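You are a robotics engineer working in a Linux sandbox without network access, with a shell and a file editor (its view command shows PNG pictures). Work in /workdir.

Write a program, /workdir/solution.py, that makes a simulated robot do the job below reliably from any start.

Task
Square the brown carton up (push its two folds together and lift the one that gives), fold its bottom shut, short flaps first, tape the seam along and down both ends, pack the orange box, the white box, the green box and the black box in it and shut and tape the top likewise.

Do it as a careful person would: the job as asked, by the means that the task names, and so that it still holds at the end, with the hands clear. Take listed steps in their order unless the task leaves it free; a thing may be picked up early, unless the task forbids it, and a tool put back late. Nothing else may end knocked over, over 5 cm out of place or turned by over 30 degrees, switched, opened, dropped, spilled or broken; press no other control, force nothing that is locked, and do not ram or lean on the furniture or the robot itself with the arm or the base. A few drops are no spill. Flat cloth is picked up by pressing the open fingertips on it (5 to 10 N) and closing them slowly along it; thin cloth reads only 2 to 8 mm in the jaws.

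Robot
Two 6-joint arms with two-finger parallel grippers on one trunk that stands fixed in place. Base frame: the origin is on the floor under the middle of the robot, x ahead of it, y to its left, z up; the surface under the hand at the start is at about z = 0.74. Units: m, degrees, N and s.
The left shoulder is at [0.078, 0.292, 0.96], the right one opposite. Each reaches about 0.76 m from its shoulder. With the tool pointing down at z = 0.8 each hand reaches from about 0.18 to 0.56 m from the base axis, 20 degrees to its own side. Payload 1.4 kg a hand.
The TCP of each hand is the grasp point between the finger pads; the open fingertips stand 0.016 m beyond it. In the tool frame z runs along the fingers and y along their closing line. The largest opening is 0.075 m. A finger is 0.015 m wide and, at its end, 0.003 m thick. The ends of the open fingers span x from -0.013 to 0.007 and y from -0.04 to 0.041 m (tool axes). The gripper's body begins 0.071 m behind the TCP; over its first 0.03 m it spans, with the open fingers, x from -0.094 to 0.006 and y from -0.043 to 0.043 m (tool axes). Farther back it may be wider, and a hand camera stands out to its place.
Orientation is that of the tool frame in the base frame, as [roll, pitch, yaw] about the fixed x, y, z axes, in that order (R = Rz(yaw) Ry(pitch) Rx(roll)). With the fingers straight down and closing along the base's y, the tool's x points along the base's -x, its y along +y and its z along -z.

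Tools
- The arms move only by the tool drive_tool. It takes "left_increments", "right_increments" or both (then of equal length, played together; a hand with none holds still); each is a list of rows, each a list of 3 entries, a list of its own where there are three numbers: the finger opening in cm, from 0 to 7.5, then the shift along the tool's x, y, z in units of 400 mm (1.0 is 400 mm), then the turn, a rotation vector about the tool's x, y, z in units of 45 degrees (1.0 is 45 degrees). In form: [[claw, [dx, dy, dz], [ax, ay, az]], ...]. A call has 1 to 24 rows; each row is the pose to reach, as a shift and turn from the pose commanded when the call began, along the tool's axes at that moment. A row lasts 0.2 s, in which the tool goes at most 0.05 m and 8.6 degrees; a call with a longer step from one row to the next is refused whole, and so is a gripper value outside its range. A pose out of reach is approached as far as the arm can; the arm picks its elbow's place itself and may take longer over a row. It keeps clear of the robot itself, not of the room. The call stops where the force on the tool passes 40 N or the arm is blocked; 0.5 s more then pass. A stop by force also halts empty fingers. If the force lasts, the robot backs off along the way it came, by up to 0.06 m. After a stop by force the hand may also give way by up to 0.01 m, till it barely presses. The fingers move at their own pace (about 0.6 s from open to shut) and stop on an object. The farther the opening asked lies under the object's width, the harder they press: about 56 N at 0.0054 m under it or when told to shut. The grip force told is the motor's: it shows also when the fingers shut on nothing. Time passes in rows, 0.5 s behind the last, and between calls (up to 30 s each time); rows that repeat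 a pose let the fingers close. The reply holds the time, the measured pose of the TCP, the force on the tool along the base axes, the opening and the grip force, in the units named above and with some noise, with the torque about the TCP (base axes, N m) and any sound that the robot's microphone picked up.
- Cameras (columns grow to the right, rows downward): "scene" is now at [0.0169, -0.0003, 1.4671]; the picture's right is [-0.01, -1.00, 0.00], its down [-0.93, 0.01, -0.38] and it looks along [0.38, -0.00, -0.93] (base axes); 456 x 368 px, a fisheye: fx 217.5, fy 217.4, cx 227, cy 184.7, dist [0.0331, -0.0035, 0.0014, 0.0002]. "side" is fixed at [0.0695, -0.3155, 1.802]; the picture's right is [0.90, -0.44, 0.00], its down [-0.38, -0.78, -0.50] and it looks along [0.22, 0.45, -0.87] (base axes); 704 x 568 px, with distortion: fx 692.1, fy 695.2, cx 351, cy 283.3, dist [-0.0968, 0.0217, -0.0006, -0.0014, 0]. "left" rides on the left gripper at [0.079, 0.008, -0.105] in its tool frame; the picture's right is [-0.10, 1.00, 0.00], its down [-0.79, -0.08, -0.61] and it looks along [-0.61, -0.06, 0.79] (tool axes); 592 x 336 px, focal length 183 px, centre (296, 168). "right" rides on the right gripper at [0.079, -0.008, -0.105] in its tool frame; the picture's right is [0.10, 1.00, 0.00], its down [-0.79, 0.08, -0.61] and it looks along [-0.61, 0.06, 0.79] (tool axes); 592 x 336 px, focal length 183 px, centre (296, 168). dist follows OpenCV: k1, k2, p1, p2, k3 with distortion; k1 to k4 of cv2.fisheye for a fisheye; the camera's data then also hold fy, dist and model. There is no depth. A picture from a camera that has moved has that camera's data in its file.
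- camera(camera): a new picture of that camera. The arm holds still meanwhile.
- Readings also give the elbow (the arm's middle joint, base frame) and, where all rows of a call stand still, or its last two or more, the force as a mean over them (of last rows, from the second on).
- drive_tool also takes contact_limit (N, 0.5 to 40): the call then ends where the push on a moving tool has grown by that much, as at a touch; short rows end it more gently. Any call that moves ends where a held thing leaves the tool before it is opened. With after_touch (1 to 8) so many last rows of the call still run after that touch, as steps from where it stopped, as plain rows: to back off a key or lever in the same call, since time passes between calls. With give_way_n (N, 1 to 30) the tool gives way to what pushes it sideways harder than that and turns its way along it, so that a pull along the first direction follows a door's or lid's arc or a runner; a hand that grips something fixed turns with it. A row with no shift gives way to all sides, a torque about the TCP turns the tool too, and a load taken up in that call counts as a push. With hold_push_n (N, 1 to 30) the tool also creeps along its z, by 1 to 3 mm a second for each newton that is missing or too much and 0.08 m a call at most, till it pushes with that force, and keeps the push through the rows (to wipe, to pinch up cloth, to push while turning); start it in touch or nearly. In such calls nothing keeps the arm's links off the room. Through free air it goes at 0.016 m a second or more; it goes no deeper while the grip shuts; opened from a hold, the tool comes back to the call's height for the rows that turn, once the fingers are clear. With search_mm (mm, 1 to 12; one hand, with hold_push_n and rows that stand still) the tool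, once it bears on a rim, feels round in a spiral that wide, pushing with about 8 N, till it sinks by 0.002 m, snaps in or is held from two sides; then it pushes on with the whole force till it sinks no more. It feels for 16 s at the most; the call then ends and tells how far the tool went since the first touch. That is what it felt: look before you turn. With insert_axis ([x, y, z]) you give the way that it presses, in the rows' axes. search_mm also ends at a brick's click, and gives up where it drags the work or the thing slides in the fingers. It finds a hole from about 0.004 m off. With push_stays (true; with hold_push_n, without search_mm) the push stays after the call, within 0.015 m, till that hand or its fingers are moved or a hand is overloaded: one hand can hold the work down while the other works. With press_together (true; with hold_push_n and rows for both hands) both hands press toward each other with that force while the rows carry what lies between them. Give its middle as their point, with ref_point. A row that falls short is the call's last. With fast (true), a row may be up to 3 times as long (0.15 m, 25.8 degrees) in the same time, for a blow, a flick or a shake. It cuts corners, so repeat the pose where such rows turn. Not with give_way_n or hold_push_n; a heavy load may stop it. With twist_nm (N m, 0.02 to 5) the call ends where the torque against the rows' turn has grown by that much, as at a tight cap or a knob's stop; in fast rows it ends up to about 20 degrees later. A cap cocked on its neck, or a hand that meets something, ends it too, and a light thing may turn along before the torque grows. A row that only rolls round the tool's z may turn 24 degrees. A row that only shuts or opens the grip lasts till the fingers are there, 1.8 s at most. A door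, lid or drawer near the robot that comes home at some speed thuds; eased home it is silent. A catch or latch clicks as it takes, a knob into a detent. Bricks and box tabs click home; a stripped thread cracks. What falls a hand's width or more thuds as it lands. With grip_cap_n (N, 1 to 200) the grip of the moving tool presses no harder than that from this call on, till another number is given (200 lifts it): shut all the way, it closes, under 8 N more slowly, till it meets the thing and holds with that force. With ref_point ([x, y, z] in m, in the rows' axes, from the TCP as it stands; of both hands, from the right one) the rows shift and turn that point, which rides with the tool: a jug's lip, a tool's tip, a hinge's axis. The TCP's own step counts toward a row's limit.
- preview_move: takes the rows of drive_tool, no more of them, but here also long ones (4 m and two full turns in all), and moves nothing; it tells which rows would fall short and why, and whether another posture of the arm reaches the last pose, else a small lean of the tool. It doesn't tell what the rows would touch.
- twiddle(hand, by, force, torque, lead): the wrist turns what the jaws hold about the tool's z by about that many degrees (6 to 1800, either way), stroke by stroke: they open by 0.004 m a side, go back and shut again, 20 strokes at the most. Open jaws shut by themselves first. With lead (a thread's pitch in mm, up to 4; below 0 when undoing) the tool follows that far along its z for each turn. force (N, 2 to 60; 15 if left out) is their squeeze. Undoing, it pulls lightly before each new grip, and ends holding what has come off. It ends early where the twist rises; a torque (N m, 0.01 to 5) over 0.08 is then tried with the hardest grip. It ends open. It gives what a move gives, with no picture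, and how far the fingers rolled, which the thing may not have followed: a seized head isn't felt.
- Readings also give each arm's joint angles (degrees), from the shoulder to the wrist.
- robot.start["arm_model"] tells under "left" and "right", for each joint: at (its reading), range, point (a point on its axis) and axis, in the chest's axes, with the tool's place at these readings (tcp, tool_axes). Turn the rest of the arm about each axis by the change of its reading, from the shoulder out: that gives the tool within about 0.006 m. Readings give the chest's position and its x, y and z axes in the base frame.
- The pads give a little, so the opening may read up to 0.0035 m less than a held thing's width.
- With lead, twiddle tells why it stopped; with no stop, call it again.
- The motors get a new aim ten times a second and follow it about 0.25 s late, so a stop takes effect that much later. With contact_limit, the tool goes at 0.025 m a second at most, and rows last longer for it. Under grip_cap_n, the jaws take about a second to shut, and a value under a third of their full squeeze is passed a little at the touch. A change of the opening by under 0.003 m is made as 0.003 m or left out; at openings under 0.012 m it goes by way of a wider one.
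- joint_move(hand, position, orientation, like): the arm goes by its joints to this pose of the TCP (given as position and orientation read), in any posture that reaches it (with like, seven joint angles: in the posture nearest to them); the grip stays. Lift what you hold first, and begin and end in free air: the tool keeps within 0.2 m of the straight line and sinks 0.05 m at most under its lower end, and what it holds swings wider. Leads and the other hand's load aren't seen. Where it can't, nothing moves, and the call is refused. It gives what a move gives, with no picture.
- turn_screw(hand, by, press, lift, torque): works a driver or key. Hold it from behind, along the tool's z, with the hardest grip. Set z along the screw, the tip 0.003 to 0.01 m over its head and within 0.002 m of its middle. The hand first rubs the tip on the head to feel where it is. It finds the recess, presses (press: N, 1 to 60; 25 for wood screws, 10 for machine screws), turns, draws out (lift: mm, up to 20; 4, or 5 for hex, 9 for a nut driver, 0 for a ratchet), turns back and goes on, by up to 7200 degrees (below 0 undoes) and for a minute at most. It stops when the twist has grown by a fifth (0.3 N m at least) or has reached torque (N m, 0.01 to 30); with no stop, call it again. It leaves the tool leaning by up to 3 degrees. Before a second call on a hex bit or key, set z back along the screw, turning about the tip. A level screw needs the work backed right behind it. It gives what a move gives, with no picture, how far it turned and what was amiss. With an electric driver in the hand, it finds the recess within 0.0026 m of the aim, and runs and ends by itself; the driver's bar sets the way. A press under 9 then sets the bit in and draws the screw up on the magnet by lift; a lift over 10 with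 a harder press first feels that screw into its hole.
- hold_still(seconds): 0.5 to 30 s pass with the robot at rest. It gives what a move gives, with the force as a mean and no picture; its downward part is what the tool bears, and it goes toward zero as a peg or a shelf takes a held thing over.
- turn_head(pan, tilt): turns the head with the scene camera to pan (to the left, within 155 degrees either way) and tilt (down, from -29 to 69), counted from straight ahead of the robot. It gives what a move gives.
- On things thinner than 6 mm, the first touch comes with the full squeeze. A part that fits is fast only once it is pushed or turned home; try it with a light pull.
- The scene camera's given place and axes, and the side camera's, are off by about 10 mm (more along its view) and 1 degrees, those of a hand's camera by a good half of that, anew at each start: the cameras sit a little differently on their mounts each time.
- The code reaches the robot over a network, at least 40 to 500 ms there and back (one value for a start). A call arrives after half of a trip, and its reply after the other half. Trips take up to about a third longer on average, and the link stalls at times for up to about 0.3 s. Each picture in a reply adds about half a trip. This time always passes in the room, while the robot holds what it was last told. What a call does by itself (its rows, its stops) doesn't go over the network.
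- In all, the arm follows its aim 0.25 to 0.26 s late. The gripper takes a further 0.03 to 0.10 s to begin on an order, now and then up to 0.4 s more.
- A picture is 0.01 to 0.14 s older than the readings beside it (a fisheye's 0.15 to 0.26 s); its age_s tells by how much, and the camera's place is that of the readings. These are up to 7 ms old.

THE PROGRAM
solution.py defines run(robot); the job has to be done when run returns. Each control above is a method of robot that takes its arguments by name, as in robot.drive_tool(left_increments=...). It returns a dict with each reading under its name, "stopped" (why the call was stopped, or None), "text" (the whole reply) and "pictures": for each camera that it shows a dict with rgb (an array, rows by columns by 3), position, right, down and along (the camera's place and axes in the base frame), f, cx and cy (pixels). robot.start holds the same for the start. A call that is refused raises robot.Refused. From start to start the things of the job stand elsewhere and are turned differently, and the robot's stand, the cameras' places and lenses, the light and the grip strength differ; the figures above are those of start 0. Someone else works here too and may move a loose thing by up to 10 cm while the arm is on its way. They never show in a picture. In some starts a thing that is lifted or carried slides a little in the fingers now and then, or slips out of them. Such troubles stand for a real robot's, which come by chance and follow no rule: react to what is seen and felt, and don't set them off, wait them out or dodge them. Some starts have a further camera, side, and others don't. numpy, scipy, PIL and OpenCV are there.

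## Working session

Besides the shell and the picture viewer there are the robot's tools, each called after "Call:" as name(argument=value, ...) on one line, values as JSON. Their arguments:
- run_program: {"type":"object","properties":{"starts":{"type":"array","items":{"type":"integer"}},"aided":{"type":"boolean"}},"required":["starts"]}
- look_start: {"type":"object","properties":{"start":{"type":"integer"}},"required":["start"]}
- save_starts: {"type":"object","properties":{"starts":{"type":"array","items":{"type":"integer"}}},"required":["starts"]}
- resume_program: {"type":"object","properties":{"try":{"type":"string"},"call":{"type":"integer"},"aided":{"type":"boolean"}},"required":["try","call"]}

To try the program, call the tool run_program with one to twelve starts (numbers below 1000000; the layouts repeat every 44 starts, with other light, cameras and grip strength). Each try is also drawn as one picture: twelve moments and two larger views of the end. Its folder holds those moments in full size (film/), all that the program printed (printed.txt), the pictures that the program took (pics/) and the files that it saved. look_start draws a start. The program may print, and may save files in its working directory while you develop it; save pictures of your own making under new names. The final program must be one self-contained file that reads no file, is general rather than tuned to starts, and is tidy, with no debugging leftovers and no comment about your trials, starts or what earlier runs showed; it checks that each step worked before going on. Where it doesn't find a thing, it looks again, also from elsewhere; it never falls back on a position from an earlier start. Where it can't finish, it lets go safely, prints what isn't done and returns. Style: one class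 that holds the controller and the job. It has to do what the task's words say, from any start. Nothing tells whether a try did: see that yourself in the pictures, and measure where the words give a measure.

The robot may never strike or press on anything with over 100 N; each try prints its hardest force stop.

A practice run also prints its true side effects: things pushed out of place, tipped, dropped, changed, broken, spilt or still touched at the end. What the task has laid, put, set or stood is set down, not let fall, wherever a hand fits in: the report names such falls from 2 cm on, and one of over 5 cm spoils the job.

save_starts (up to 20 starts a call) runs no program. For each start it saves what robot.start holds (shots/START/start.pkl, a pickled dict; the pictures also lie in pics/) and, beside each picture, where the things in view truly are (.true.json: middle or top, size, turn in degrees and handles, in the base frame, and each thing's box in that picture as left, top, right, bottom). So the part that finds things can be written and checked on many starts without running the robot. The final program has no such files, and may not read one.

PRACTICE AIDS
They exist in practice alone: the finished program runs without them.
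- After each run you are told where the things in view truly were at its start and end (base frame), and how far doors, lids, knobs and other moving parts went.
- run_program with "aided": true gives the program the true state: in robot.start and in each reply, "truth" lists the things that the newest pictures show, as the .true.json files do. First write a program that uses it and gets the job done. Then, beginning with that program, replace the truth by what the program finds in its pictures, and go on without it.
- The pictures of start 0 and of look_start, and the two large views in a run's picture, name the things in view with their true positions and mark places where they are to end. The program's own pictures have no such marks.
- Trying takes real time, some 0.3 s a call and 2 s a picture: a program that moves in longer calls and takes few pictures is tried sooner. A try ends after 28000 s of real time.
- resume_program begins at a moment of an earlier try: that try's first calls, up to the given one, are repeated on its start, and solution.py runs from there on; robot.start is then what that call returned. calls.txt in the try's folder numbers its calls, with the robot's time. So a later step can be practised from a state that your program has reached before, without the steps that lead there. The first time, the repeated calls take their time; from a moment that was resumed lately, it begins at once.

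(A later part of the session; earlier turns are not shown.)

Call:
run_program(starts=[1044,1045,1007,1011,1010,1028,1021,1022,1024,1029,1030,1048], aided=true)

```text
start 1044: the program ran to its end; ended at 1327 s after 675 calls; force stops 1, the hardest at 40 N; side effects: none; picture: runs/090_start1044/film.png
truly, at the start (base frame, m): orange box middle [0.384, -0.066, 0.757], turned -131.0 degrees; brown carton inside top [0.256, 0.165, 0.808], turned -112.0 degrees; white box middle [0.491, -0.007, 0.757], turned -65.0 degrees; green box middle [0.5, 0.1, 0.757], turned 18.0 degrees; black box middle [0.536, 0.192, 0.757], turned -26.0 degrees; brown carton left wall middle [0.305, 0.178, 0.748], turned to 2.0 degrees (shut 90.0, open 0.0); brown carton left bottom flap middle [0.235, 0.207, 0.748], turned to 0.0 degrees (shut 90.0, open 0.0); brown carton left top flap middle [0.374, 0.149, 0.748], turned to 0.0 degrees (shut 90.0, open 0.0); brown carton front bottom flap middle [0.22, 0.18, 0.742], turned to 0.0 degrees (shut 90.0, open 0.0); red tape gun middle [0.372, 0.375, 0.769], turned 5.0 degrees; brown carton front top flap middle [0.366, 0.12, 0.742], turned to 0.0 degrees (shut 90.0, open 0.0); blue case middle [0.5, -0.272, 0.761], turned -90.0 degrees; brown carton back wall middle [0.243, 0.03, 0.75], turned to 178.0 degrees (shut 90.0, open 0.0); brown carton back bottom flap middle [0.171, 0.06, 0.75], turned to 0.0 degrees (shut 90.0, open 0.0); brown carton back top flap middle [0.316, 0.0, 0.75], turned to 0.0 degrees (shut 90.0, open 0.0); brown carton right wall middle [0.232, 0.002, 0.744], turned to 2.0 degrees (shut 90.0, open 0.0)
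truly, at the end (base frame, m): brown carton middle [0.369, 0.022, 0.787], turned 27.0 degrees; orange box middle [0.347, -0.076, 0.764], turned -64.0 degrees; brown carton inside top [0.399, -0.038, 0.748], turned 27.0 degrees; white box middle [0.413, -0.045, 0.76], turned 116.0 degrees; green box middle [0.343, -0.075, 0.798], turned 118.0 degrees; black box middle [0.401, -0.045, 0.794], turned 116.0 degrees; roll hub middle [0.24, 0.555, 0.756], turned -90.0 degrees; white guide roller middle [0.355, 0.535, 0.762], turned -90.0 degrees; clamp disc middle [0.25, 0.695, 0.747], turned -90.0 degrees; black guide roller middle [0.42, 0.535, 0.762], turned -90.0 degrees; red tape gun middle [0.368, 0.376, 0.769], turned 6.0 degrees; guard film roll middle [0.24, 0.835, 0.755], turned -90.0 degrees; red end cap middle [0.49, 0.535, 0.747], turned 90.0 degrees
truly, parts that move: brown carton left wall turns from 90 (shut) to 0 (open) degrees: 2 at the start, 2 to 135.1 on the way, 87.5 at the end; brown carton left bottom flap turns from 90 (shut) to 0 (open) degrees: 0 at the start, 0 to 166.7 on the way, 89.7 at the end; brown carton left top flap turns from 90 (shut) to 0 (open) degrees: 0 at the start, 0 to 104.3 on the way, 89.9 at the end; brown carton front bottom flap turns from 90 (shut) to 0 (open) degrees: 0 at the start, 0 to 90.7 on the way, 90 at the end; brown carton front top flap turns from 90 (shut) to 0 (open) degrees: 0 at the start, 0 to 90.9 on the way, 90.2 at the end; brown carton back wall turns from 90 (shut) to 0 (open) degrees: 178 at the start, 45 to 178 on the way, 92.5 at the end; brown carton back bottom flap turns from 90 (shut) to 0 (open) degrees: 0 at the start, -21.3 to 90.7 on the way, 90 at the end; brown carton back top flap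 turns from 90 (shut) to 0 (open) degrees: 0 at the start, -0.4 to 90.4 on the way, 90.3 at the end

start 1045: the program ran to its end; ended at 1394 s after 703 calls; force stops 0; side effects: none; picture: runs/090_start1045/film.png
truly, at the start (base frame, m): orange box middle [0.592, -0.124, 0.757], turned -39.0 degrees; brown carton inside top [0.315, 0.135, 0.808], turned -90.0 degrees; white box middle [0.575, 0.003, 0.757], turned -28.0 degrees; green box middle [0.591, 0.084, 0.757], turned 175.0 degrees; black box middle [0.564, 0.167, 0.757], turned 131.0 degrees; brown carton back bottom flap middle [0.276, 0.005, 0.75], turned to 0.0 degrees (shut 90.0, open 0.0); brown carton left bottom flap middle [0.28, 0.165, 0.748], turned to 0.0 degrees (shut 90.0, open 0.0); brown carton left wall middle [0.355, 0.165, 0.748], turned to 2.0 degrees (shut 90.0, open 0.0); brown carton back wall middle [0.355, 0.005, 0.75], turned to 178.0 degrees (shut 90.0, open 0.0); brown carton front bottom flap middle [0.276, 0.135, 0.742], turned to 0.0 degrees (shut 90.0, open 0.0); brown carton left top flap middle [0.43, 0.165, 0.748], turned to 0.0 degrees (shut 90.0, open 0.0); brown carton front top flap middle [0.434, 0.135, 0.742], turned to 0.0 degrees (shut 90.0, open 0.0); brown carton back top flap middle [0.434, 0.005, 0.75], turned to 0.0 degrees (shut 90.0, open 0.0); red tape gun middle [0.409, 0.329, 0.769], turned 10.0 degrees; white guide roller middle [0.405, 0.485, 0.762], turned -90.0 degrees; roll hub middle [0.29, 0.505, 0.756], turned -90.0 degrees
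truly, at the end (base frame, m): brown carton middle [0.347, 0.012, 0.787], turned 25.0 degrees; orange box middle [0.329, -0.083, 0.764], turned 114.0 degrees; brown carton inside top [0.376, -0.048, 0.748], turned 25.0 degrees; white box middle [0.391, -0.055, 0.763], turned 115.0 degrees; green box middle [0.32, -0.083, 0.798], turned -69.0 degrees; black box middle [0.387, -0.463, 0.757], turned 180.0 degrees; roll hub middle [0.29, 0.505, 0.756], turned -90.0 degrees; clamp disc middle [0.3, 0.645, 0.747], turned -90.0 degrees; white guide roller middle [0.405, 0.485, 0.762], turned -90.0 degrees; black guide roller middle [0.47, 0.485, 0.762], turned -90.0 degrees; guard film roll middle [0.29, 0.785, 0.755], turned -90.0 degrees; red tape gun middle [0.41, 0.262, 0.769], turned -104.0 degrees
truly, parts that move: brown carton back bottom flap turns from 90 (shut) to 0 (open) degrees: 0 at the start, -21.3 to 90.7 on the way, 90.2 at the end; brown carton left bottom flap turns from 90 (shut) to 0 (open) degrees: 0 at the start, 0 to 166.5 on the way, 89.9 at the end; brown carton left wall turns from 90 (shut) to 0 (open) degrees: 2 at the start, 2 to 135 on the way, 88.2 at the end; brown carton back wall turns from 90 (shut) to 0 (open) degrees: 178 at the start, 45 to 178 on the way, 91.8 at the end; brown carton front bottom flap turns from 90 (shut) to 0 (open) degrees: 0 at the start, -1.4 to 90.7 on the way, 90.3 at the end; brown carton left top flap turns from 90 (shut) to 0 (open) degrees: 0 at the start, 0 to 3.4 on the way, 1.3 at the end; brown carton front top flap turns from 90 (shut) to 0 (open) degrees: 0 at the start, 0 to 5.4 on the way, 0.7 at the end; brown carton back top flap turns from 90 (shut) to 0 (open) degrees: 0 at the start, -0.2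 to 8.1 on the way, -0.2 at the end

start 1007: the program ran to its end; ended at 1165 s after 632 calls; force stops 0; side effects: none; picture: runs/090_start1007/film.png
truly, at the start (base frame, m): orange box middle [0.644, -0.157, 0.757], turned -177.0 degrees; brown carton inside top [0.4, 0.141, 0.808], turned -100.0 degrees; white box middle [0.669, 0.004, 0.757], turned 67.0 degrees; green box middle [0.461, -0.171, 0.757], turned 178.0 degrees; black box middle [0.666, 0.158, 0.757], turned -82.0 degrees; brown carton left bottom flap middle [0.371, 0.177, 0.748], turned to 0.0 degrees (shut 90.0, open 0.0); brown carton front bottom flap middle [0.362, 0.148, 0.742], turned to 0.0 degrees (shut 90.0, open 0.0); brown carton left wall middle [0.444, 0.164, 0.748], turned to 2.0 degrees (shut 90.0, open 0.0); red tape gun middle [0.455, 0.323, 0.769], turned 2.0 degrees; brown carton back bottom flap middle [0.34, 0.02, 0.75], turned to 0.0 degrees (shut 90.0, open 0.0); brown carton left top flap middle [0.518, 0.152, 0.748], turned to 0.0 degrees (shut 90.0, open 0.0); brown carton front top flap middle [0.517, 0.121, 0.742], turned to 0.0 degrees (shut 90.0, open 0.0); brown carton back wall middle [0.418, 0.007, 0.75], turned to 178.0 degrees (shut 90.0, open 0.0); brown carton right bottom flap middle [0.339, -0.011, 0.744], turned to -0.0 degrees (shut 90.0, open 0.0); brown carton right wall middle [0.413, -0.023, 0.744], turned to 2.0 degrees (shut 90.0, open 0.0); brown carton back top flap middle [0.495, -0.007, 0.75], turned to 0.0 degrees (shut 90.0, open 0.0)
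truly, at the end (base frame, m): brown carton middle [0.347, 0.011, 0.787], turned 24.0 degrees; orange box middle [0.323, -0.087, 0.764], turned -64.0 degrees; brown carton inside top [0.374, -0.051, 0.748], turned 24.0 degrees; white box middle [0.384, -0.058, 0.76], turned 112.0 degrees; green box middle [0.315, -0.087, 0.798], turned -65.0 degrees; black box middle [0.375, -0.063, 0.794], turned 113.0 degrees; roll hub middle [0.34, 0.505, 0.756], turned -90.0 degrees; clamp disc middle [0.35, 0.645, 0.747], turned -90.0 degrees; white guide roller middle [0.455, 0.485, 0.762], turned -90.0 degrees; guard film roll middle [0.34, 0.785, 0.755], turned -90.0 degrees; black guide roller middle [0.52, 0.485, 0.762], turned -90.0 degrees; red tape gun middle [0.456, 0.321, 0.769], turned 3.0 degrees
truly, parts that move: brown carton left bottom flap turns from 90 (shut) to 0 (open) degrees: 0 at the start, 0 to 166.3 on the way, 89.7 at the end; brown carton front bottom flap turns from 90 (shut) to 0 (open) degrees: 0 at the start, 0 to 90.7 on the way, 90 at the end; brown carton left wall turns from 90 (shut) to 0 (open) degrees: 2 at the start, 2 to 135 on the way, 88.2 at the end; brown carton back bottom flap turns from 90 (shut) to 0 (open) degrees: 0 at the start, -23.8 to 90.7 on the way, 90 at the end; brown carton left top flap turns from 90 (shut) to 0 (open) degrees: 0 at the start, 0 to 104.6 on the way, 89.8 at the end; brown carton front top flap turns from 90 (shut) to 0 (open) degrees: 0 at the start, 0 to 91 on the way, 90.1 at the end; brown carton back wall turns from 90 (shut) to 0 (open) degrees: 178 at the start, 45 to 178 on the way, 91.8 at the end; brown carton right bottom flap turns from 90 (shut) to 0 (open) degrees: -0 at the start, -0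 to 164.3 on the way, 93.3 at the end

start 1011: the program ran to its end; ended at 1229 s after 643 calls; force stops 0; side effects: none; picture: runs/090_start1011/film.png
truly, at the start (base frame, m): orange box middle [0.543, -0.115, 0.757], turned 76.0 degrees; brown carton inside top [0.362, 0.131, 0.808], turned -99.0 degrees; white box middle [0.601, 0.03, 0.757], turned -85.0 degrees; green box middle [0.595, 0.137, 0.757], turned -58.0 degrees; black box middle [0.589, 0.245, 0.757], turned 175.0 degrees; brown carton left bottom flap middle [0.332, 0.166, 0.748], turned to 0.0 degrees (shut 90.0, open 0.0); brown carton left wall middle [0.406, 0.154, 0.748], turned to 2.0 degrees (shut 90.0, open 0.0); brown carton front bottom flap middle [0.323, 0.137, 0.742], turned to 0.0 degrees (shut 90.0, open 0.0); red tape gun middle [0.409, 0.379, 0.769], turned 10.0 degrees; brown carton left top flap middle [0.48, 0.143, 0.748], turned to 0.0 degrees (shut 90.0, open 0.0); brown carton front top flap middle [0.479, 0.112, 0.742], turned to 0.0 degrees (shut 90.0, open 0.0); brown carton back bottom flap middle [0.303, 0.008, 0.75], turned to 0.0 degrees (shut 90.0, open 0.0); blue case middle [0.55, -0.272, 0.761], turned -90.0 degrees; brown carton back wall middle [0.381, -0.004, 0.75], turned to 178.0 degrees (shut 90.0, open 0.0); brown carton right bottom flap middle [0.302, -0.022, 0.744], turned to -0.0 degrees (shut 90.0, open 0.0); brown carton right wall middle [0.376, -0.034, 0.744], turned to 2.0 degrees (shut 90.0, open 0.0)
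truly, at the end (base frame, m): brown carton middle [0.344, 0.011, 0.787], turned 26.0 degrees; orange box middle [0.324, -0.082, 0.764], turned 117.0 degrees; brown carton inside top [0.374, -0.049, 0.748], turned 26.0 degrees; white box middle [0.385, -0.052, 0.762], turned 116.0 degrees; green box middle [0.315, -0.082, 0.798], turned 117.0 degrees; black box middle [0.374, -0.058, 0.795], turned -64.0 degrees; roll hub middle [0.29, 0.555, 0.756], turned -90.0 degrees; white guide roller middle [0.405, 0.535, 0.762], turned -90.0 degrees; clamp disc middle [0.3, 0.695, 0.747], turned -90.0 degrees; red tape gun middle [0.416, 0.377, 0.769], turned 8.0 degrees; black guide roller middle [0.47, 0.535, 0.762], turned -90.0 degrees; guard film roll middle [0.29, 0.835, 0.755], turned -90.0 degrees
truly, parts that move: brown carton left bottom flap turns from 90 (shut) to 0 (open) degrees: 0 at the start, 0 to 167.8 on the way, 89.7 at the end; brown carton left wall turns from 90 (shut) to 0 (open) degrees: 2 at the start, 2 to 135 on the way, 87.4 at the end; brown carton front bottom flap turns from 90 (shut) to 0 (open) degrees: 0 at the start, 0 to 90.6 on the way, 90 at the end; brown carton left top flap turns from 90 (shut) to 0 (open) degrees: 0 at the start, 0 to 104.1 on the way, 89.9 at the end; brown carton front top flap turns from 90 (shut) to 0 (open) degrees: 0 at the start, -0.4 to 90.8 on the way, 90.2 at the end; brown carton back bottom flap turns from 90 (shut) to 0 (open) degrees: 0 at the start, -23.3 to 90.6 on the way, 90 at the end; brown carton back wall turns from 90 (shut) to 0 (open) degrees: 178 at the start, 45 to 178 on the way, 92.6 at the end; brown carton right bottom flap turns from 90 (shut) to 0 (open) degrees: -0 at the start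, -0 to 165.2 on the way, 89.7 at the end

start 1010: the program ran to its end; ended at 1217 s after 750 calls; force stops 0; side effects: none; picture: runs/090_start1010/film.png
truly, at the start (base frame, m): orange box middle [0.633, -0.107, 0.757], turned -111.0 degrees; brown carton inside top [0.403, 0.169, 0.808], turned -88.0 degrees; white box middle [0.639, 0.025, 0.757], turned -7.0 degrees; green box middle [0.43, -0.119, 0.757], turned 171.0 degrees; black box middle [0.63, 0.233, 0.757], turned -112.0 degrees; brown carton left bottom flap middle [0.367, 0.199, 0.748], turned to 0.0 degrees (shut 90.0, open 0.0); brown carton front bottom flap middle [0.364, 0.168, 0.742], turned to 0.0 degrees (shut 90.0, open 0.0); brown carton left wall middle [0.442, 0.201, 0.748], turned to 2.0 degrees (shut 90.0, open 0.0); brown carton back bottom flap middle [0.368, 0.038, 0.75], turned to 0.0 degrees (shut 90.0, open 0.0); brown carton back wall middle [0.446, 0.041, 0.75], turned to 178.0 degrees (shut 90.0, open 0.0); brown carton left top flap middle [0.517, 0.203, 0.748], turned to 0.0 degrees (shut 90.0, open 0.0); brown carton front top flap middle [0.521, 0.173, 0.742], turned to 0.0 degrees (shut 90.0, open 0.0); brown carton right bottom flap middle [0.372, 0.008, 0.744], turned to -0.0 degrees (shut 90.0, open 0.0); brown carton right wall middle [0.447, 0.01, 0.744], turned to 2.0 degrees (shut 90.0, open 0.0); brown carton back top flap middle [0.525, 0.043, 0.75], turned to 0.0 degrees (shut 90.0, open 0.0); red tape gun middle [0.463, 0.38, 0.769], turned 3.0 degrees
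truly, at the end (base frame, m): brown carton middle [0.353, 0.015, 0.787], turned 24.0 degrees; orange box middle [0.325, -0.079, 0.764], turned 113.0 degrees; brown carton inside top [0.38, -0.046, 0.748], turned 24.0 degrees; white box middle [0.39, -0.05, 0.76], turned 113.0 degrees; green box middle [0.319, -0.079, 0.798], turned -66.0 degrees; black box middle [0.38, -0.054, 0.794], turned -67.0 degrees; roll hub middle [0.34, 0.555, 0.756], turned -90.0 degrees; clamp disc middle [0.35, 0.695, 0.747], turned -90.0 degrees; white guide roller middle [0.455, 0.535, 0.762], turned -90.0 degrees; red tape gun middle [0.471, 0.378, 0.769], turned 2.0 degrees; black guide roller middle [0.52, 0.535, 0.762], turned -90.0 degrees; guard film roll middle [0.34, 0.835, 0.755], turned -90.0 degrees
truly, parts that move: brown carton left bottom flap turns from 90 (shut) to 0 (open) degrees: 0 at the start, 0 to 166.7 on the way, 89.7 at the end; brown carton front bottom flap turns from 90 (shut) to 0 (open) degrees: 0 at the start, 0 to 90.7 on the way, 90 at the end; brown carton left wall turns from 90 (shut) to 0 (open) degrees: 2 at the start, 2 to 135 on the way, 88.6 at the end; brown carton back bottom flap turns from 90 (shut) to 0 (open) degrees: 0 at the start, -21.1 to 90.7 on the way, 90 at the end; brown carton back wall turns from 90 (shut) to 0 (open) degrees: 178 at the start, 45 to 178 on the way, 91.4 at the end; brown carton left top flap turns from 90 (shut) to 0 (open) degrees: 0 at the start, 0 to 104.2 on the way, 89.9 at the end; brown carton front top flap turns from 90 (shut) to 0 (open) degrees: 0 at the start, 0 to 91.1 on the way, 90.2 at the end; brown carton right bottom flap turns from 90 (shut) to 0 (open) degrees: -0 at the start, -0 to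 164.2 on the way, 93.1 at the end

start 1028: the program ran to its end; ended at 1083 s after 621 calls; force stops 0; side effects: none; picture: runs/090_start1028/film.png
truly, at the start (base frame, m): orange box middle [0.577, -0.149, 0.757], turned -112.0 degrees; brown carton inside top [0.281, 0.112, 0.808], turned -74.0 degrees; white box middle [0.543, 0.017, 0.757], turned -22.0 degrees; green box middle [0.533, 0.17, 0.757], turned -125.0 degrees; black box middle [0.631, -0.021, 0.757], turned 95.0 degrees; brown carton back bottom flap middle [0.28, -0.023, 0.75], turned to 0.0 degrees (shut 90.0, open 0.0); brown carton left wall middle [0.31, 0.152, 0.748], turned to 2.0 degrees (shut 90.0, open 0.0); brown carton left bottom flap middle [0.238, 0.131, 0.748], turned to 0.0 degrees (shut 90.0, open 0.0); brown carton back wall middle [0.355, -0.001, 0.75], turned to 178.0 degrees (shut 90.0, open 0.0); brown carton front bottom flap middle [0.243, 0.101, 0.742], turned to 0.0 degrees (shut 90.0, open 0.0); brown carton left top flap middle [0.382, 0.173, 0.748], turned to 0.0 degrees (shut 90.0, open 0.0); brown carton front top flap middle [0.394, 0.146, 0.742], turned to 0.0 degrees (shut 90.0, open 0.0); brown carton back top flap middle [0.431, 0.021, 0.75], turned to 0.0 degrees (shut 90.0, open 0.0); red tape gun middle [0.458, 0.316, 0.769], turned 3.0 degrees; blue case middle [0.55, -0.322, 0.761], turned -90.0 degrees; white guide roller middle [0.405, 0.485, 0.762], turned -90.0 degrees
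truly, at the end (base frame, m): brown carton middle [0.343, 0.007, 0.787], turned 26.0 degrees; orange box middle [0.323, -0.09, 0.764], turned -62.0 degrees; white box middle [0.383, -0.06, 0.76], turned 116.0 degrees; green box middle [0.313, -0.094, 0.798], turned 116.0 degrees; black box middle [0.374, -0.064, 0.794], turned 116.0 degrees; roll hub middle [0.29, 0.505, 0.756], turned -90.0 degrees; clamp disc middle [0.3, 0.645, 0.747], turned -90.0 degrees; white guide roller middle [0.405, 0.485, 0.762], turned -90.0 degrees; guard film roll middle [0.29, 0.785, 0.755], turned -90.0 degrees; black guide roller middle [0.47, 0.485, 0.762], turned -90.0 degrees
truly, parts that move: brown carton back bottom flap turns from 90 (shut) to 0 (open) degrees: 0 at the start, -29.6 to 90.8 on the way, 90 at the end; brown carton left wall turns from 90 (shut) to 0 (open) degrees: 2 at the start, 2 to 135.1 on the way, 89.6 at the end; brown carton left bottom flap turns from 90 (shut) to 0 (open) degrees: 0 at the start, 0 to 166.2 on the way, 89.7 at the end; brown carton back wall turns from 90 (shut) to 0 (open) degrees: 178 at the start, 45 to 178 on the way, 90.4 at the end; brown carton front bottom flap turns from 90 (shut) to 0 (open) degrees: 0 at the start, 0 to 90.9 on the way, 90 at the end; brown carton left top flap turns from 90 (shut) to 0 (open) degrees: 0 at the start, 0 to 104.3 on the way, 89.8 at the end; brown carton front top flap turns from 90 (shut) to 0 (open) degrees: 0 at the start, 0 to 91.2 on the way, 90.1 at the end; brown carton back top flap turns from 90 (shut) to 0 (open) degrees: 0 at the start, -0.3 to 90.4 on the way, 90 at the end

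start 1021: the program ran to its end; ended at 1046 s after 641 calls; force stops 0; side effects: none; picture: runs/090_start1021/film.png
truly, at the start (base frame, m): orange box middle [0.668, -0.144, 0.757], turned -100.0 degrees; brown carton inside top [0.348, 0.037, 0.808], turned -105.0 degrees; white box middle [0.539, -0.099, 0.757], turned -124.0 degrees; green box middle [0.67, 0.104, 0.757], turned 160.0 degrees; black box middle [0.608, 0.01, 0.757], turned -100.0 degrees; brown carton left bottom flap middle [0.321, 0.075, 0.748], turned to 0.0 degrees (shut 90.0, open 0.0); brown carton front bottom flap middle [0.31, 0.047, 0.742], turned to 0.0 degrees (shut 90.0, open 0.0); brown carton left wall middle [0.394, 0.056, 0.748], turned to 2.0 degrees (shut 90.0, open 0.0); brown carton back bottom flap middle [0.277, -0.079, 0.75], turned to 0.0 degrees (shut 90.0, open 0.0); brown carton back wall middle [0.354, -0.099, 0.75], turned to 178.0 degrees (shut 90.0, open 0.0); brown carton left top flap middle [0.466, 0.037, 0.748], turned to 0.0 degrees (shut 90.0, open 0.0); brown carton front top flap middle [0.463, 0.007, 0.742], turned to 0.0 degrees (shut 90.0, open 0.0); brown carton back top flap middle [0.43, -0.119, 0.75], turned to 0.0 degrees (shut 90.0, open 0.0); red tape gun middle [0.454, 0.295, 0.769], turned 12.0 degrees; white guide roller middle [0.455, 0.435, 0.762], turned -90.0 degrees; roll hub middle [0.34, 0.455, 0.756], turned -90.0 degrees
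truly, at the end (base frame, m): brown carton middle [0.356, -0.012, 0.787], turned 24.0 degrees; orange box middle [0.326, -0.089, 0.764], turned -66.0 degrees; brown carton inside top [0.383, -0.073, 0.748], turned 24.0 degrees; white box middle [0.396, -0.079, 0.76], turned -65.0 degrees; green box middle [0.326, -0.109, 0.798], turned -63.0 degrees; black box middle [0.385, -0.082, 0.794], turned -66.0 degrees; roll hub middle [0.34, 0.455, 0.756], turned -90.0 degrees; clamp disc middle [0.35, 0.595, 0.747], turned -90.0 degrees; guard film roll middle [0.34, 0.735, 0.755], turned -90.0 degrees; white guide roller middle [0.455, 0.435, 0.762], turned -90.0 degrees
truly, parts that move: brown carton left bottom flap turns from 90 (shut) to 0 (open) degrees: 0 at the start, 0 to 167.1 on the way, 89.7 at the end; brown carton front bottom flap turns from 90 (shut) to 0 (open) degrees: 0 at the start, -1.5 to 90.7 on the way, 90 at the end; brown carton left wall turns from 90 (shut) to 0 (open) degrees: 2 at the start, 2 to 135 on the way, 87 at the end; brown carton back bottom flap turns from 90 (shut) to 0 (open) degrees: 0 at the start, -22.3 to 90.6 on the way, 90 at the end; brown carton back wall turns from 90 (shut) to 0 (open) degrees: 178 at the start, 45 to 178 on the way, 93 at the end; brown carton left top flap turns from 90 (shut) to 0 (open) degrees: 0 at the start, 0 to 104.5 on the way, 89.9 at the end; brown carton front top flap turns from 90 (shut) to 0 (open) degrees: 0 at the start, -0.8 to 90.8 on the way, 90.2 at the end; brown carton back top flap turns from 90 (shut) to 0 (open) degrees: 0 at the start, 0 to 90.4 on the way, 90.3 at the end

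start 1022: the program ran to its end; ended at 1122 s after 686 calls; force stops 0; side effects: none; picture: runs/090_start1022/film.png
truly, at the start (base frame, m): orange box middle [0.5, -0.095, 0.757], turned 49.0 degrees; brown carton inside top [0.318, 0.174, 0.808], turned -100.0 degrees; white box middle [0.553, 0.046, 0.757], turned 141.0 degrees; green box middle [0.525, 0.152, 0.757], turned -154.0 degrees; black box middle [0.618, 0.152, 0.757], turned -80.0 degrees; brown carton back wall middle [0.335, 0.04, 0.75], turned to 178.0 degrees (shut 90.0, open 0.0); brown carton right bottom flap middle [0.256, 0.023, 0.744], turned to -0.0 degrees (shut 90.0, open 0.0); brown carton back top flap middle [0.413, 0.027, 0.75], turned to 0.0 degrees (shut 90.0, open 0.0); brown carton back bottom flap middle [0.257, 0.053, 0.75], turned to 0.0 degrees (shut 90.0, open 0.0); brown carton left bottom flap middle [0.288, 0.21, 0.748], turned to 0.0 degrees (shut 90.0, open 0.0); brown carton left wall middle [0.362, 0.198, 0.748], turned to 2.0 degrees (shut 90.0, open 0.0); brown carton front bottom flap middle [0.279, 0.181, 0.742], turned to 0.0 degrees (shut 90.0, open 0.0); brown carton left top flap middle [0.436, 0.185, 0.748], turned to 0.0 degrees (shut 90.0, open 0.0); brown carton front top flap middle [0.434, 0.155, 0.742], turned to 0.0 degrees (shut 90.0, open 0.0); red tape gun middle [0.458, 0.383, 0.769], turned 7.0 degrees; blue case middle [0.55, -0.272, 0.761], turned -90.0 degrees
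truly, at the end (base frame, m): brown carton middle [0.353, 0.014, 0.787], turned 27.0 degrees; orange box middle [0.338, -0.082, 0.764], turned 117.0 degrees; brown carton inside top [0.383, -0.046, 0.748], turned 27.0 degrees; white box middle [0.395, -0.051, 0.762], turned -64.0 degrees; green box middle [0.327, -0.084, 0.798], turned -63.0 degrees; black box middle [0.385, -0.055, 0.796], turned 116.0 degrees; roll hub middle [0.29, 0.555, 0.756], turned -90.0 degrees; clamp disc middle [0.3, 0.695, 0.747], turned -90.0 degrees; white guide roller middle [0.405, 0.535, 0.762], turned -90.0 degrees; black guide roller middle [0.47, 0.535, 0.762], turned -90.0 degrees; guard film roll middle [0.29, 0.835, 0.755], turned -90.0 degrees; red tape gun middle [0.459, 0.385, 0.769], turned 9.0 degrees
truly, parts that move: brown carton back wall turns from 90 (shut) to 0 (open) degrees: 178 at the start, 45 to 178 on the way, 92 at the end; brown carton right bottom flap turns from 90 (shut) to 0 (open) degrees: -0 at the start, -0 to 163.2 on the way, 89.7 at the end; brown carton back top flap turns from 90 (shut) to 0 (open) degrees: 0 at the start, -0.5 to 90.4 on the way, 87.6 at the end; brown carton back bottom flap turns from 90 (shut) to 0 (open) degrees: 0 at the start, -20 to 90.6 on the way, 90 at the end; brown carton left bottom flap turns from 90 (shut) to 0 (open) degrees: 0 at the start, 0 to 167.1 on the way, 89.7 at the end; brown carton left wall turns from 90 (shut) to 0 (open) degrees: 2 at the start, 2 to 135 on the way, 88 at the end; brown carton front bottom flap turns from 90 (shut) to 0 (open) degrees: 0 at the start, -0.9 to 90.7 on the way, 90 at the end; brown carton left top flap turns from 90 (shut) to 0 (open) degrees: 0 at the start, 0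 to 103.8 on the way, 89.8 at the end

start 1024: the program ran to its end; ended at 1079 s after 646 calls; force stops 0; side effects: none; picture: runs/090_start1024/film.png
truly, at the start (base frame, m): orange box middle [0.534, -0.082, 0.757], turned 8.0 degrees; brown carton inside top [0.351, 0.143, 0.808], turned -112.0 degrees; white box middle [0.586, -0.003, 0.757], turned -173.0 degrees; green box middle [0.616, 0.213, 0.757], turned 122.0 degrees; black box middle [0.577, 0.102, 0.757], turned 59.0 degrees; brown carton back wall middle [0.34, 0.008, 0.75], turned to 178.0 degrees (shut 90.0, open 0.0); brown carton back bottom flap middle [0.267, 0.037, 0.75], turned to 0.0 degrees (shut 90.0, open 0.0); brown carton left bottom flap middle [0.329, 0.184, 0.748], turned to 0.0 degrees (shut 90.0, open 0.0); brown carton front bottom flap middle [0.315, 0.157, 0.742], turned to 0.0 degrees (shut 90.0, open 0.0); brown carton left wall middle [0.399, 0.156, 0.748], turned to 2.0 degrees (shut 90.0, open 0.0); brown carton back top flap middle [0.413, -0.021, 0.75], turned to 0.0 degrees (shut 90.0, open 0.0); brown carton left top flap middle [0.469, 0.129, 0.748], turned to 0.0 degrees (shut 90.0, open 0.0); brown carton front top flap middle [0.461, 0.099, 0.742], turned to 0.0 degrees (shut 90.0, open 0.0); red tape gun middle [0.449, 0.365, 0.769], turned 3.0 degrees; blue case middle [0.55, -0.272, 0.761], turned -90.0 degrees
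truly, at the end (base frame, m): brown carton middle [0.352, 0.014, 0.787], turned 23.0 degrees; orange box middle [0.327, -0.081, 0.764], turned 115.0 degrees; white box middle [0.391, -0.055, 0.76], turned -67.0 degrees; green box middle [0.318, -0.081, 0.798], turned -66.0 degrees; black box middle [0.379, -0.058, 0.794], turned 113.0 degrees; roll hub middle [0.29, 0.555, 0.756], turned -90.0 degrees; clamp disc middle [0.3, 0.695, 0.747], turned -90.0 degrees; white guide roller middle [0.405, 0.535, 0.762], turned -90.0 degrees; black guide roller middle [0.47, 0.535, 0.762], turned -90.0 degrees; guard film roll middle [0.29, 0.835, 0.755], turned -90.0 degrees; red tape gun middle [0.448, 0.365, 0.769], turned 5.0 degrees
truly, parts that move: brown carton back wall turns from 90 (shut) to 0 (open) degrees: 178 at the start, 45 to 178 on the way, 91.4 at the end; brown carton back bottom flap turns from 90 (shut) to 0 (open) degrees: 0 at the start, -28.9 to 90.6 on the way, 90 at the end; brown carton left bottom flap turns from 90 (shut) to 0 (open) degrees: 0 at the start, 0 to 166.3 on the way, 89.7 at the end; brown carton front bottom flap turns from 90 (shut) to 0 (open) degrees: 0 at the start, 0 to 90.7 on the way, 90 at the end; brown carton left wall turns from 90 (shut) to 0 (open) degrees: 2 at the start, 2 to 135 on the way, 88.6 at the end; brown carton back top flap turns from 90 (shut) to 0 (open) degrees: 0 at the start, 0 to 90.4 on the way, 88.7 at the end; brown carton left top flap turns from 90 (shut) to 0 (open) degrees: 0 at the start, 0 to 104.1 on the way, 89.8 at the end; brown carton front top flap turns from 90 (shut) to 0 (open) degrees: 0 at the start, 0 to 91.1 on the way, 90.1 at the end

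start 1029: the program ran to its end; ended at 1253 s after 704 calls; force stops 0; side effects: none; picture: runs/090_start1029/film.png
truly, at the start (base frame, m): orange box middle [0.485, -0.088, 0.757], turned 107.0 degrees; brown carton inside top [0.315, 0.185, 0.808], turned -90.0 degrees; white box middle [0.516, 0.022, 0.757], turned 34.0 degrees; green box middle [0.566, 0.118, 0.757], turned 23.0 degrees; black box middle [0.617, 0.224, 0.757], turned -173.0 degrees; brown carton left wall middle [0.355, 0.215, 0.748], turned to 2.0 degrees (shut 90.0, open 0.0); red tape gun middle [0.409, 0.379, 0.769], turned 10.0 degrees; brown carton left bottom flap middle [0.28, 0.215, 0.748], turned to 0.0 degrees (shut 90.0, open 0.0); brown carton left top flap middle [0.43, 0.215, 0.748], turned to 0.0 degrees (shut 90.0, open 0.0); brown carton front bottom flap middle [0.276, 0.185, 0.742], turned to 0.0 degrees (shut 90.0, open 0.0); brown carton front top flap middle [0.434, 0.185, 0.742], turned to 0.0 degrees (shut 90.0, open 0.0); white guide roller middle [0.405, 0.535, 0.762], turned -90.0 degrees; brown carton back wall middle [0.355, 0.055, 0.75], turned to 178.0 degrees (shut 90.0, open 0.0); brown carton back bottom flap middle [0.276, 0.055, 0.75], turned to 0.0 degrees (shut 90.0, open 0.0); brown carton back top flap middle [0.434, 0.055, 0.75], turned to 0.0 degrees (shut 90.0, open 0.0); roll hub middle [0.29, 0.555, 0.756], turned -90.0 degrees
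truly, at the end (base frame, m): brown carton middle [0.37, 0.031, 0.787], turned 26.0 degrees; orange box middle [0.35, -0.064, 0.764], turned -63.0 degrees; brown carton inside top [0.399, -0.029, 0.748], turned 26.0 degrees; white box middle [0.411, -0.031, 0.762], turned 115.0 degrees; green box middle [0.343, -0.066, 0.798], turned 117.0 degrees; black box middle [0.399, -0.037, 0.795], turned -65.0 degrees; roll hub middle [0.29, 0.555, 0.756], turned -90.0 degrees; clamp disc middle [0.3, 0.695, 0.747], turned -90.0 degrees; white guide roller middle [0.405, 0.535, 0.762], turned -90.0 degrees; red tape gun middle [0.413, 0.379, 0.769], turned 9.0 degrees; black guide roller middle [0.47, 0.535, 0.762], turned -90.0 degrees; guard film roll middle [0.29, 0.835, 0.755], turned -90.0 degrees
truly, parts that move: brown carton left wall turns from 90 (shut) to 0 (open) degrees: 2 at the start, 2 to 135.1 on the way, 87.2 at the end; brown carton left bottom flap turns from 90 (shut) to 0 (open) degrees: 0 at the start, 0 to 167.6 on the way, 89.7 at the end; brown carton left top flap turns from 90 (shut) to 0 (open) degrees: 0 at the start, 0 to 104.1 on the way, 89.8 at the end; brown carton front bottom flap turns from 90 (shut) to 0 (open) degrees: 0 at the start, -0.4 to 90.6 on the way, 90 at the end; brown carton front top flap turns from 90 (shut) to 0 (open) degrees: 0 at the start, 0 to 90.8 on the way, 90.1 at the end; brown carton back wall turns from 90 (shut) to 0 (open) degrees: 178 at the start, 45 to 178 on the way, 92.8 at the end; brown carton back bottom flap turns from 90 (shut) to 0 (open) degrees: 0 at the start, -21.9 to 90.6 on the way, 90 at the end; brown carton back top flap turns from 90 (shut) to 0 (open) degrees: 0 at the start, -0.2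 to 90.4 on the way, 89.2 at the end

start 1030: the program ran to its end; ended at 1158 s after 667 calls; force stops 0; side effects: none; picture: runs/090_start1030/film.png
truly, at the start (base frame, m): orange box middle [0.672, 0.033, 0.757], turned 121.0 degrees; brown carton inside top [0.378, 0.108, 0.808], turned -111.0 degrees; white box middle [0.567, 0.082, 0.757], turned -110.0 degrees; green box middle [0.689, 0.231, 0.757], turned 94.0 degrees; black box middle [0.593, 0.191, 0.757], turned -98.0 degrees; brown carton back bottom flap middle [0.295, 0.0, 0.75], turned to 0.0 degrees (shut 90.0, open 0.0); brown carton back wall middle [0.369, -0.028, 0.75], turned to 178.0 degrees (shut 90.0, open 0.0); brown carton left bottom flap middle [0.356, 0.148, 0.748], turned to 0.0 degrees (shut 90.0, open 0.0); brown carton front bottom flap middle [0.342, 0.122, 0.742], turned to 0.0 degrees (shut 90.0, open 0.0); brown carton back top flap middle [0.442, -0.056, 0.75], turned to 0.0 degrees (shut 90.0, open 0.0); brown carton left wall middle [0.426, 0.122, 0.748], turned to 2.0 degrees (shut 90.0, open 0.0); red tape gun middle [0.453, 0.385, 0.769], turned 3.0 degrees; brown carton left top flap middle [0.496, 0.095, 0.748], turned to 0.0 degrees (shut 90.0, open 0.0); brown carton front top flap middle [0.489, 0.065, 0.742], turned to 0.0 degrees (shut 90.0, open 0.0); white guide roller middle [0.455, 0.535, 0.762], turned -90.0 degrees; roll hub middle [0.34, 0.555, 0.756], turned -90.0 degrees
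truly, at the end (base frame, m): brown carton middle [0.345, 0.008, 0.787], turned 25.0 degrees; orange box middle [0.325, -0.092, 0.764], turned -64.0 degrees; white box middle [0.387, -0.06, 0.762], turned -65.0 degrees; green box middle [0.322, -0.102, 0.798], turned -62.0 degrees; black box middle [0.377, -0.062, 0.796], turned 115.0 degrees; roll hub middle [0.34, 0.555, 0.756], turned -90.0 degrees; clamp disc middle [0.35, 0.695, 0.747], turned -90.0 degrees; white guide roller middle [0.455, 0.535, 0.762], turned -90.0 degrees; red tape gun middle [0.456, 0.381, 0.769], turned 3.0 degrees; black guide roller middle [0.52, 0.535, 0.762], turned -90.0 degrees; guard film roll middle [0.34, 0.835, 0.755], turned -90.0 degrees
truly, parts that move: brown carton back bottom flap turns from 90 (shut) to 0 (open) degrees: 0 at the start, -25.7 to 90.6 on the way, 90 at the end; brown carton back wall turns from 90 (shut) to 0 (open) degrees: 178 at the start, 45 to 178 on the way, 92.4 at the end; brown carton left bottom flap turns from 90 (shut) to 0 (open) degrees: 0 at the start, 0 to 166.9 on the way, 89.7 at the end; brown carton front bottom flap turns from 90 (shut) to 0 (open) degrees: 0 at the start, -1.4 to 90.6 on the way, 90 at the end; brown carton back top flap turns from 90 (shut) to 0 (open) degrees: 0 at the start, 0 to 90.4 on the way, 88.5 at the end; brown carton left wall turns from 90 (shut) to 0 (open) degrees: 2 at the start, 2 to 135 on the way, 87.6 at the end; brown carton left top flap turns from 90 (shut) to 0 (open) degrees: 0 at the start, 0 to 104.5 on the way, 89.8 at the end; brown carton front top flap turns from 90 (shut) to 0 (open) degrees: 0 at the start, -0.2 to 90.9 on the way, 90.1 at the end

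start 1048: the program ran to its end; ended at 1128 s after 664 calls; force stops 0; side effects: none; picture: runs/090_start1048/film.png
truly, at the start (base frame, m): orange box middle [0.621, -0.037, 0.757], turned -94.0 degrees; brown carton inside top [0.324, 0.193, 0.808], turned -108.0 degrees; white box middle [0.533, -0.032, 0.757], turned -35.0 degrees; green box middle [0.562, 0.179, 0.757], turned 145.0 degrees; black box middle [0.597, 0.286, 0.757], turned -150.0 degrees; brown carton left bottom flap middle [0.3, 0.233, 0.748], turned to 0.0 degrees (shut 90.0, open 0.0); brown carton left wall middle [0.371, 0.209, 0.748], turned to 2.0 degrees (shut 90.0, open 0.0); brown carton front bottom flap middle [0.286, 0.206, 0.742], turned to 0.0 degrees (shut 90.0, open 0.0); brown carton left top flap middle [0.442, 0.186, 0.748], turned to 0.0 degrees (shut 90.0, open 0.0); brown carton front top flap middle [0.436, 0.156, 0.742], turned to 0.0 degrees (shut 90.0, open 0.0); brown carton back bottom flap middle [0.245, 0.082, 0.75], turned to 0.0 degrees (shut 90.0, open 0.0); brown carton back wall middle [0.32, 0.058, 0.75], turned to 178.0 degrees (shut 90.0, open 0.0); red tape gun middle [0.497, 0.44, 0.769], turned 0.0 degrees; brown carton back top flap middle [0.395, 0.033, 0.75], turned to 0.0 degrees (shut 90.0, open 0.0); brown carton right wall middle [0.311, 0.029, 0.744], turned to 2.0 degrees (shut 90.0, open 0.0); blue case middle [0.55, -0.222, 0.761], turned -90.0 degrees
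truly, at the end (base frame, m): brown carton middle [0.353, 0.029, 0.787], turned 22.0 degrees; orange box middle [0.323, -0.07, 0.764], turned -68.0 degrees; brown carton inside top [0.378, -0.033, 0.748], turned 22.0 degrees; white box middle [0.388, -0.037, 0.76], turned 112.0 degrees; green box middle [0.318, -0.066, 0.798], turned -67.0 degrees; black box middle [0.379, -0.039, 0.794], turned -68.0 degrees; roll hub middle [0.29, 0.605, 0.756], turned -90.0 degrees; white guide roller middle [0.405, 0.585, 0.762], turned -90.0 degrees; clamp disc middle [0.3, 0.745, 0.747], turned -90.0 degrees; black guide roller middle [0.47, 0.585, 0.762], turned -90.0 degrees; red tape gun middle [0.49, 0.439, 0.769], turned 1.0 degrees
truly, parts that move: brown carton left bottom flap turns from 90 (shut) to 0 (open) degrees: 0 at the start, 0 to 166.4 on the way, 89.6 at the end; brown carton left wall turns from 90 (shut) to 0 (open) degrees: 2 at the start, 2 to 135 on the way, 88.1 at the end; brown carton front bottom flap turns from 90 (shut) to 0 (open) degrees: 0 at the start, 0 to 90.7 on the way, 90 at the end; brown carton left top flap turns from 90 (shut) to 0 (open) degrees: 0 at the start, 0 to 104.3 on the way, 89.8 at the end; brown carton front top flap turns from 90 (shut) to 0 (open) degrees: 0 at the start, -1.4 to 91 on the way, 90.1 at the end; brown carton back bottom flap turns from 90 (shut) to 0 (open) degrees: 0 at the start, -28.1 to 90.6 on the way, 90 at the end; brown carton back wall turns from 90 (shut) to 0 (open) degrees: 178 at the start, 45 to 178 on the way, 91.9 at the end; brown carton back top flap turns from 90 (shut) to 0 (open) degrees: 0 at the start, -0.7 to 90.4 on the way, 88.6 at the end
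```

```bash
cd /workdir; for s in 1044 1045 1007 1011 1010 1028 1021 1022 1024 1029 1030 1048; do echo "== $s"; grep -a -i "fail\|stopped\|out of reach\|Traceback\|joint limit" runs/090_start$s/log.txt | cut -c1-220 | head -12; done
```

```text
== 1044
#48 STOPPED stopped in row 1 (right hand): the force on the tool passed its limit at 40 N (the readings are from after the
!! joint limit right -3.0 [ 35.  50.  57.  91.  78. -79.] move<stow_box<stow_box
!! joint limit right -2.4 [ 36.  59.  45.  90.  78. -78.] move<push_home<push_home
== 1045
#496 FAILED black | the boxes could not be lined up | line_boxes_up<bring_back<bring_back<pack_box
#536 FAILED black | the boxes could not be lined up | line_boxes_up<bring_back<bring_back<pack_box
#576 FAILED black | the boxes could not be lined up | line_boxes_up<bring_back<bring_back<pack_box
#616 FAILED black | the boxes could not be lined up | line_boxes_up<bring_back<bring_back<pack_box
#656 FAILED black | the boxes could not be lined up | line_boxes_up<bring_back<bring_back<pack_box
#689 FAILED black | the black box is out of reach | line_boxes_up<bring_back<bring_back<pack_box
Stopped, as the black box is out of reach. Not done: black, top, tape2, home.
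== 1007
#374 STOPPED stopped in row 12 (left hand): the force on the tool changed by as much as was asked; the commanded pose now l
!! joint limit right -3.0 [ 34.  46.  65.  91.  77. -81.] move<stow_box<stow_box
!! joint limit right -1.2 [ 35.  54.  55.  89.  78. -80.] move<push_home<push_home
== 1011
#369 STOPPED stopped in row 12 (left hand): the force on the tool changed by as much as was asked; the commanded pose now l
== 1010
#392 STOPPED stopped in row 3 (right hand): the held thing left the tool; the commanded pose is now the measured one
#392 FAILED orange | stopped in row 3 (right hand): the held thing left the tool; the commanded pose is now the | play<play<move<pick_box<pick_box<load_box<pack_box
#437 STOPPED stopped in row 6 (right hand): the held thing left the tool; the commanded pose is now the measured one
#437 FAILED orange | stopped in row 6 (right hand): the held thing left the tool; the commanded pose is now the | play<play<move<stow_box<stow_box<load_box<pack_box
== 1028
#351 STOPPED stopped in row 11 (left hand): the force on the tool changed by as much as was asked; the commanded pose now l
== 1021
#355 STOPPED stopped in row 12 (left hand): the force on the tool changed by as much as was asked; the commanded pose now l
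#404 FAILED white | the white box was missed | load_box<pack_box
== 1022
#375 STOPPED stopped in row 12 (left hand): the force on the tool changed by as much as was asked; the commanded pose now l
!! joint limit right -1.4 [ 35.  47.  63.  89.  77. -81.] move<stow_box<stow_box
#559 STOPPED stopped in row 4 (left hand): the held thing left the tool; the commanded pose is now the measured one
#559 FAILED tape2 | stopped in row 4 (left hand): the held thing left the tool; the commanded pose is now the  | play<play<move<carry_gun<tape_seam
#567 right hand out of reach,  row 1 (row 1: joint 4 at its end (1 is at the shoulder); short by 0.007 m and 2.0 degrees)
== 1024
#320 STOPPED stopped in row 17 (left hand): the held thing left the tool; the commanded pose is now the measured one
#320 FAILED tape1 | stopped in row 17 (left hand): the held thing left the tool; the commanded pose is now the | play<play<move<carry_gun<put_gun_down<tape_seam
== 1029
#49 STOPPED stopped in row 10 (right hand): the held thing left the tool; the commanded pose is now the measured one
#370 STOPPED stopped in row 17 (right hand): the force on the tool changed by as much as was asked; the commanded pose now 
#415 STOPPED stopped in row 3 (right hand): the held thing left the tool; the commanded pose is now the measured one
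#415 FAILED white | stopped in row 3 (right hand): the held thing left the tool; the commanded pose is now the | play<play<move<pick_box<pick_box<load_box<pack_box
== 1030
#394 STOPPED stopped in row 11 (left hand): the force on the tool changed by as much as was asked; the commanded pose now l
== 1048
#382 STOPPED stopped in row 13 (left hand): the force on the tool changed by as much as was asked; the commanded pose now l
```

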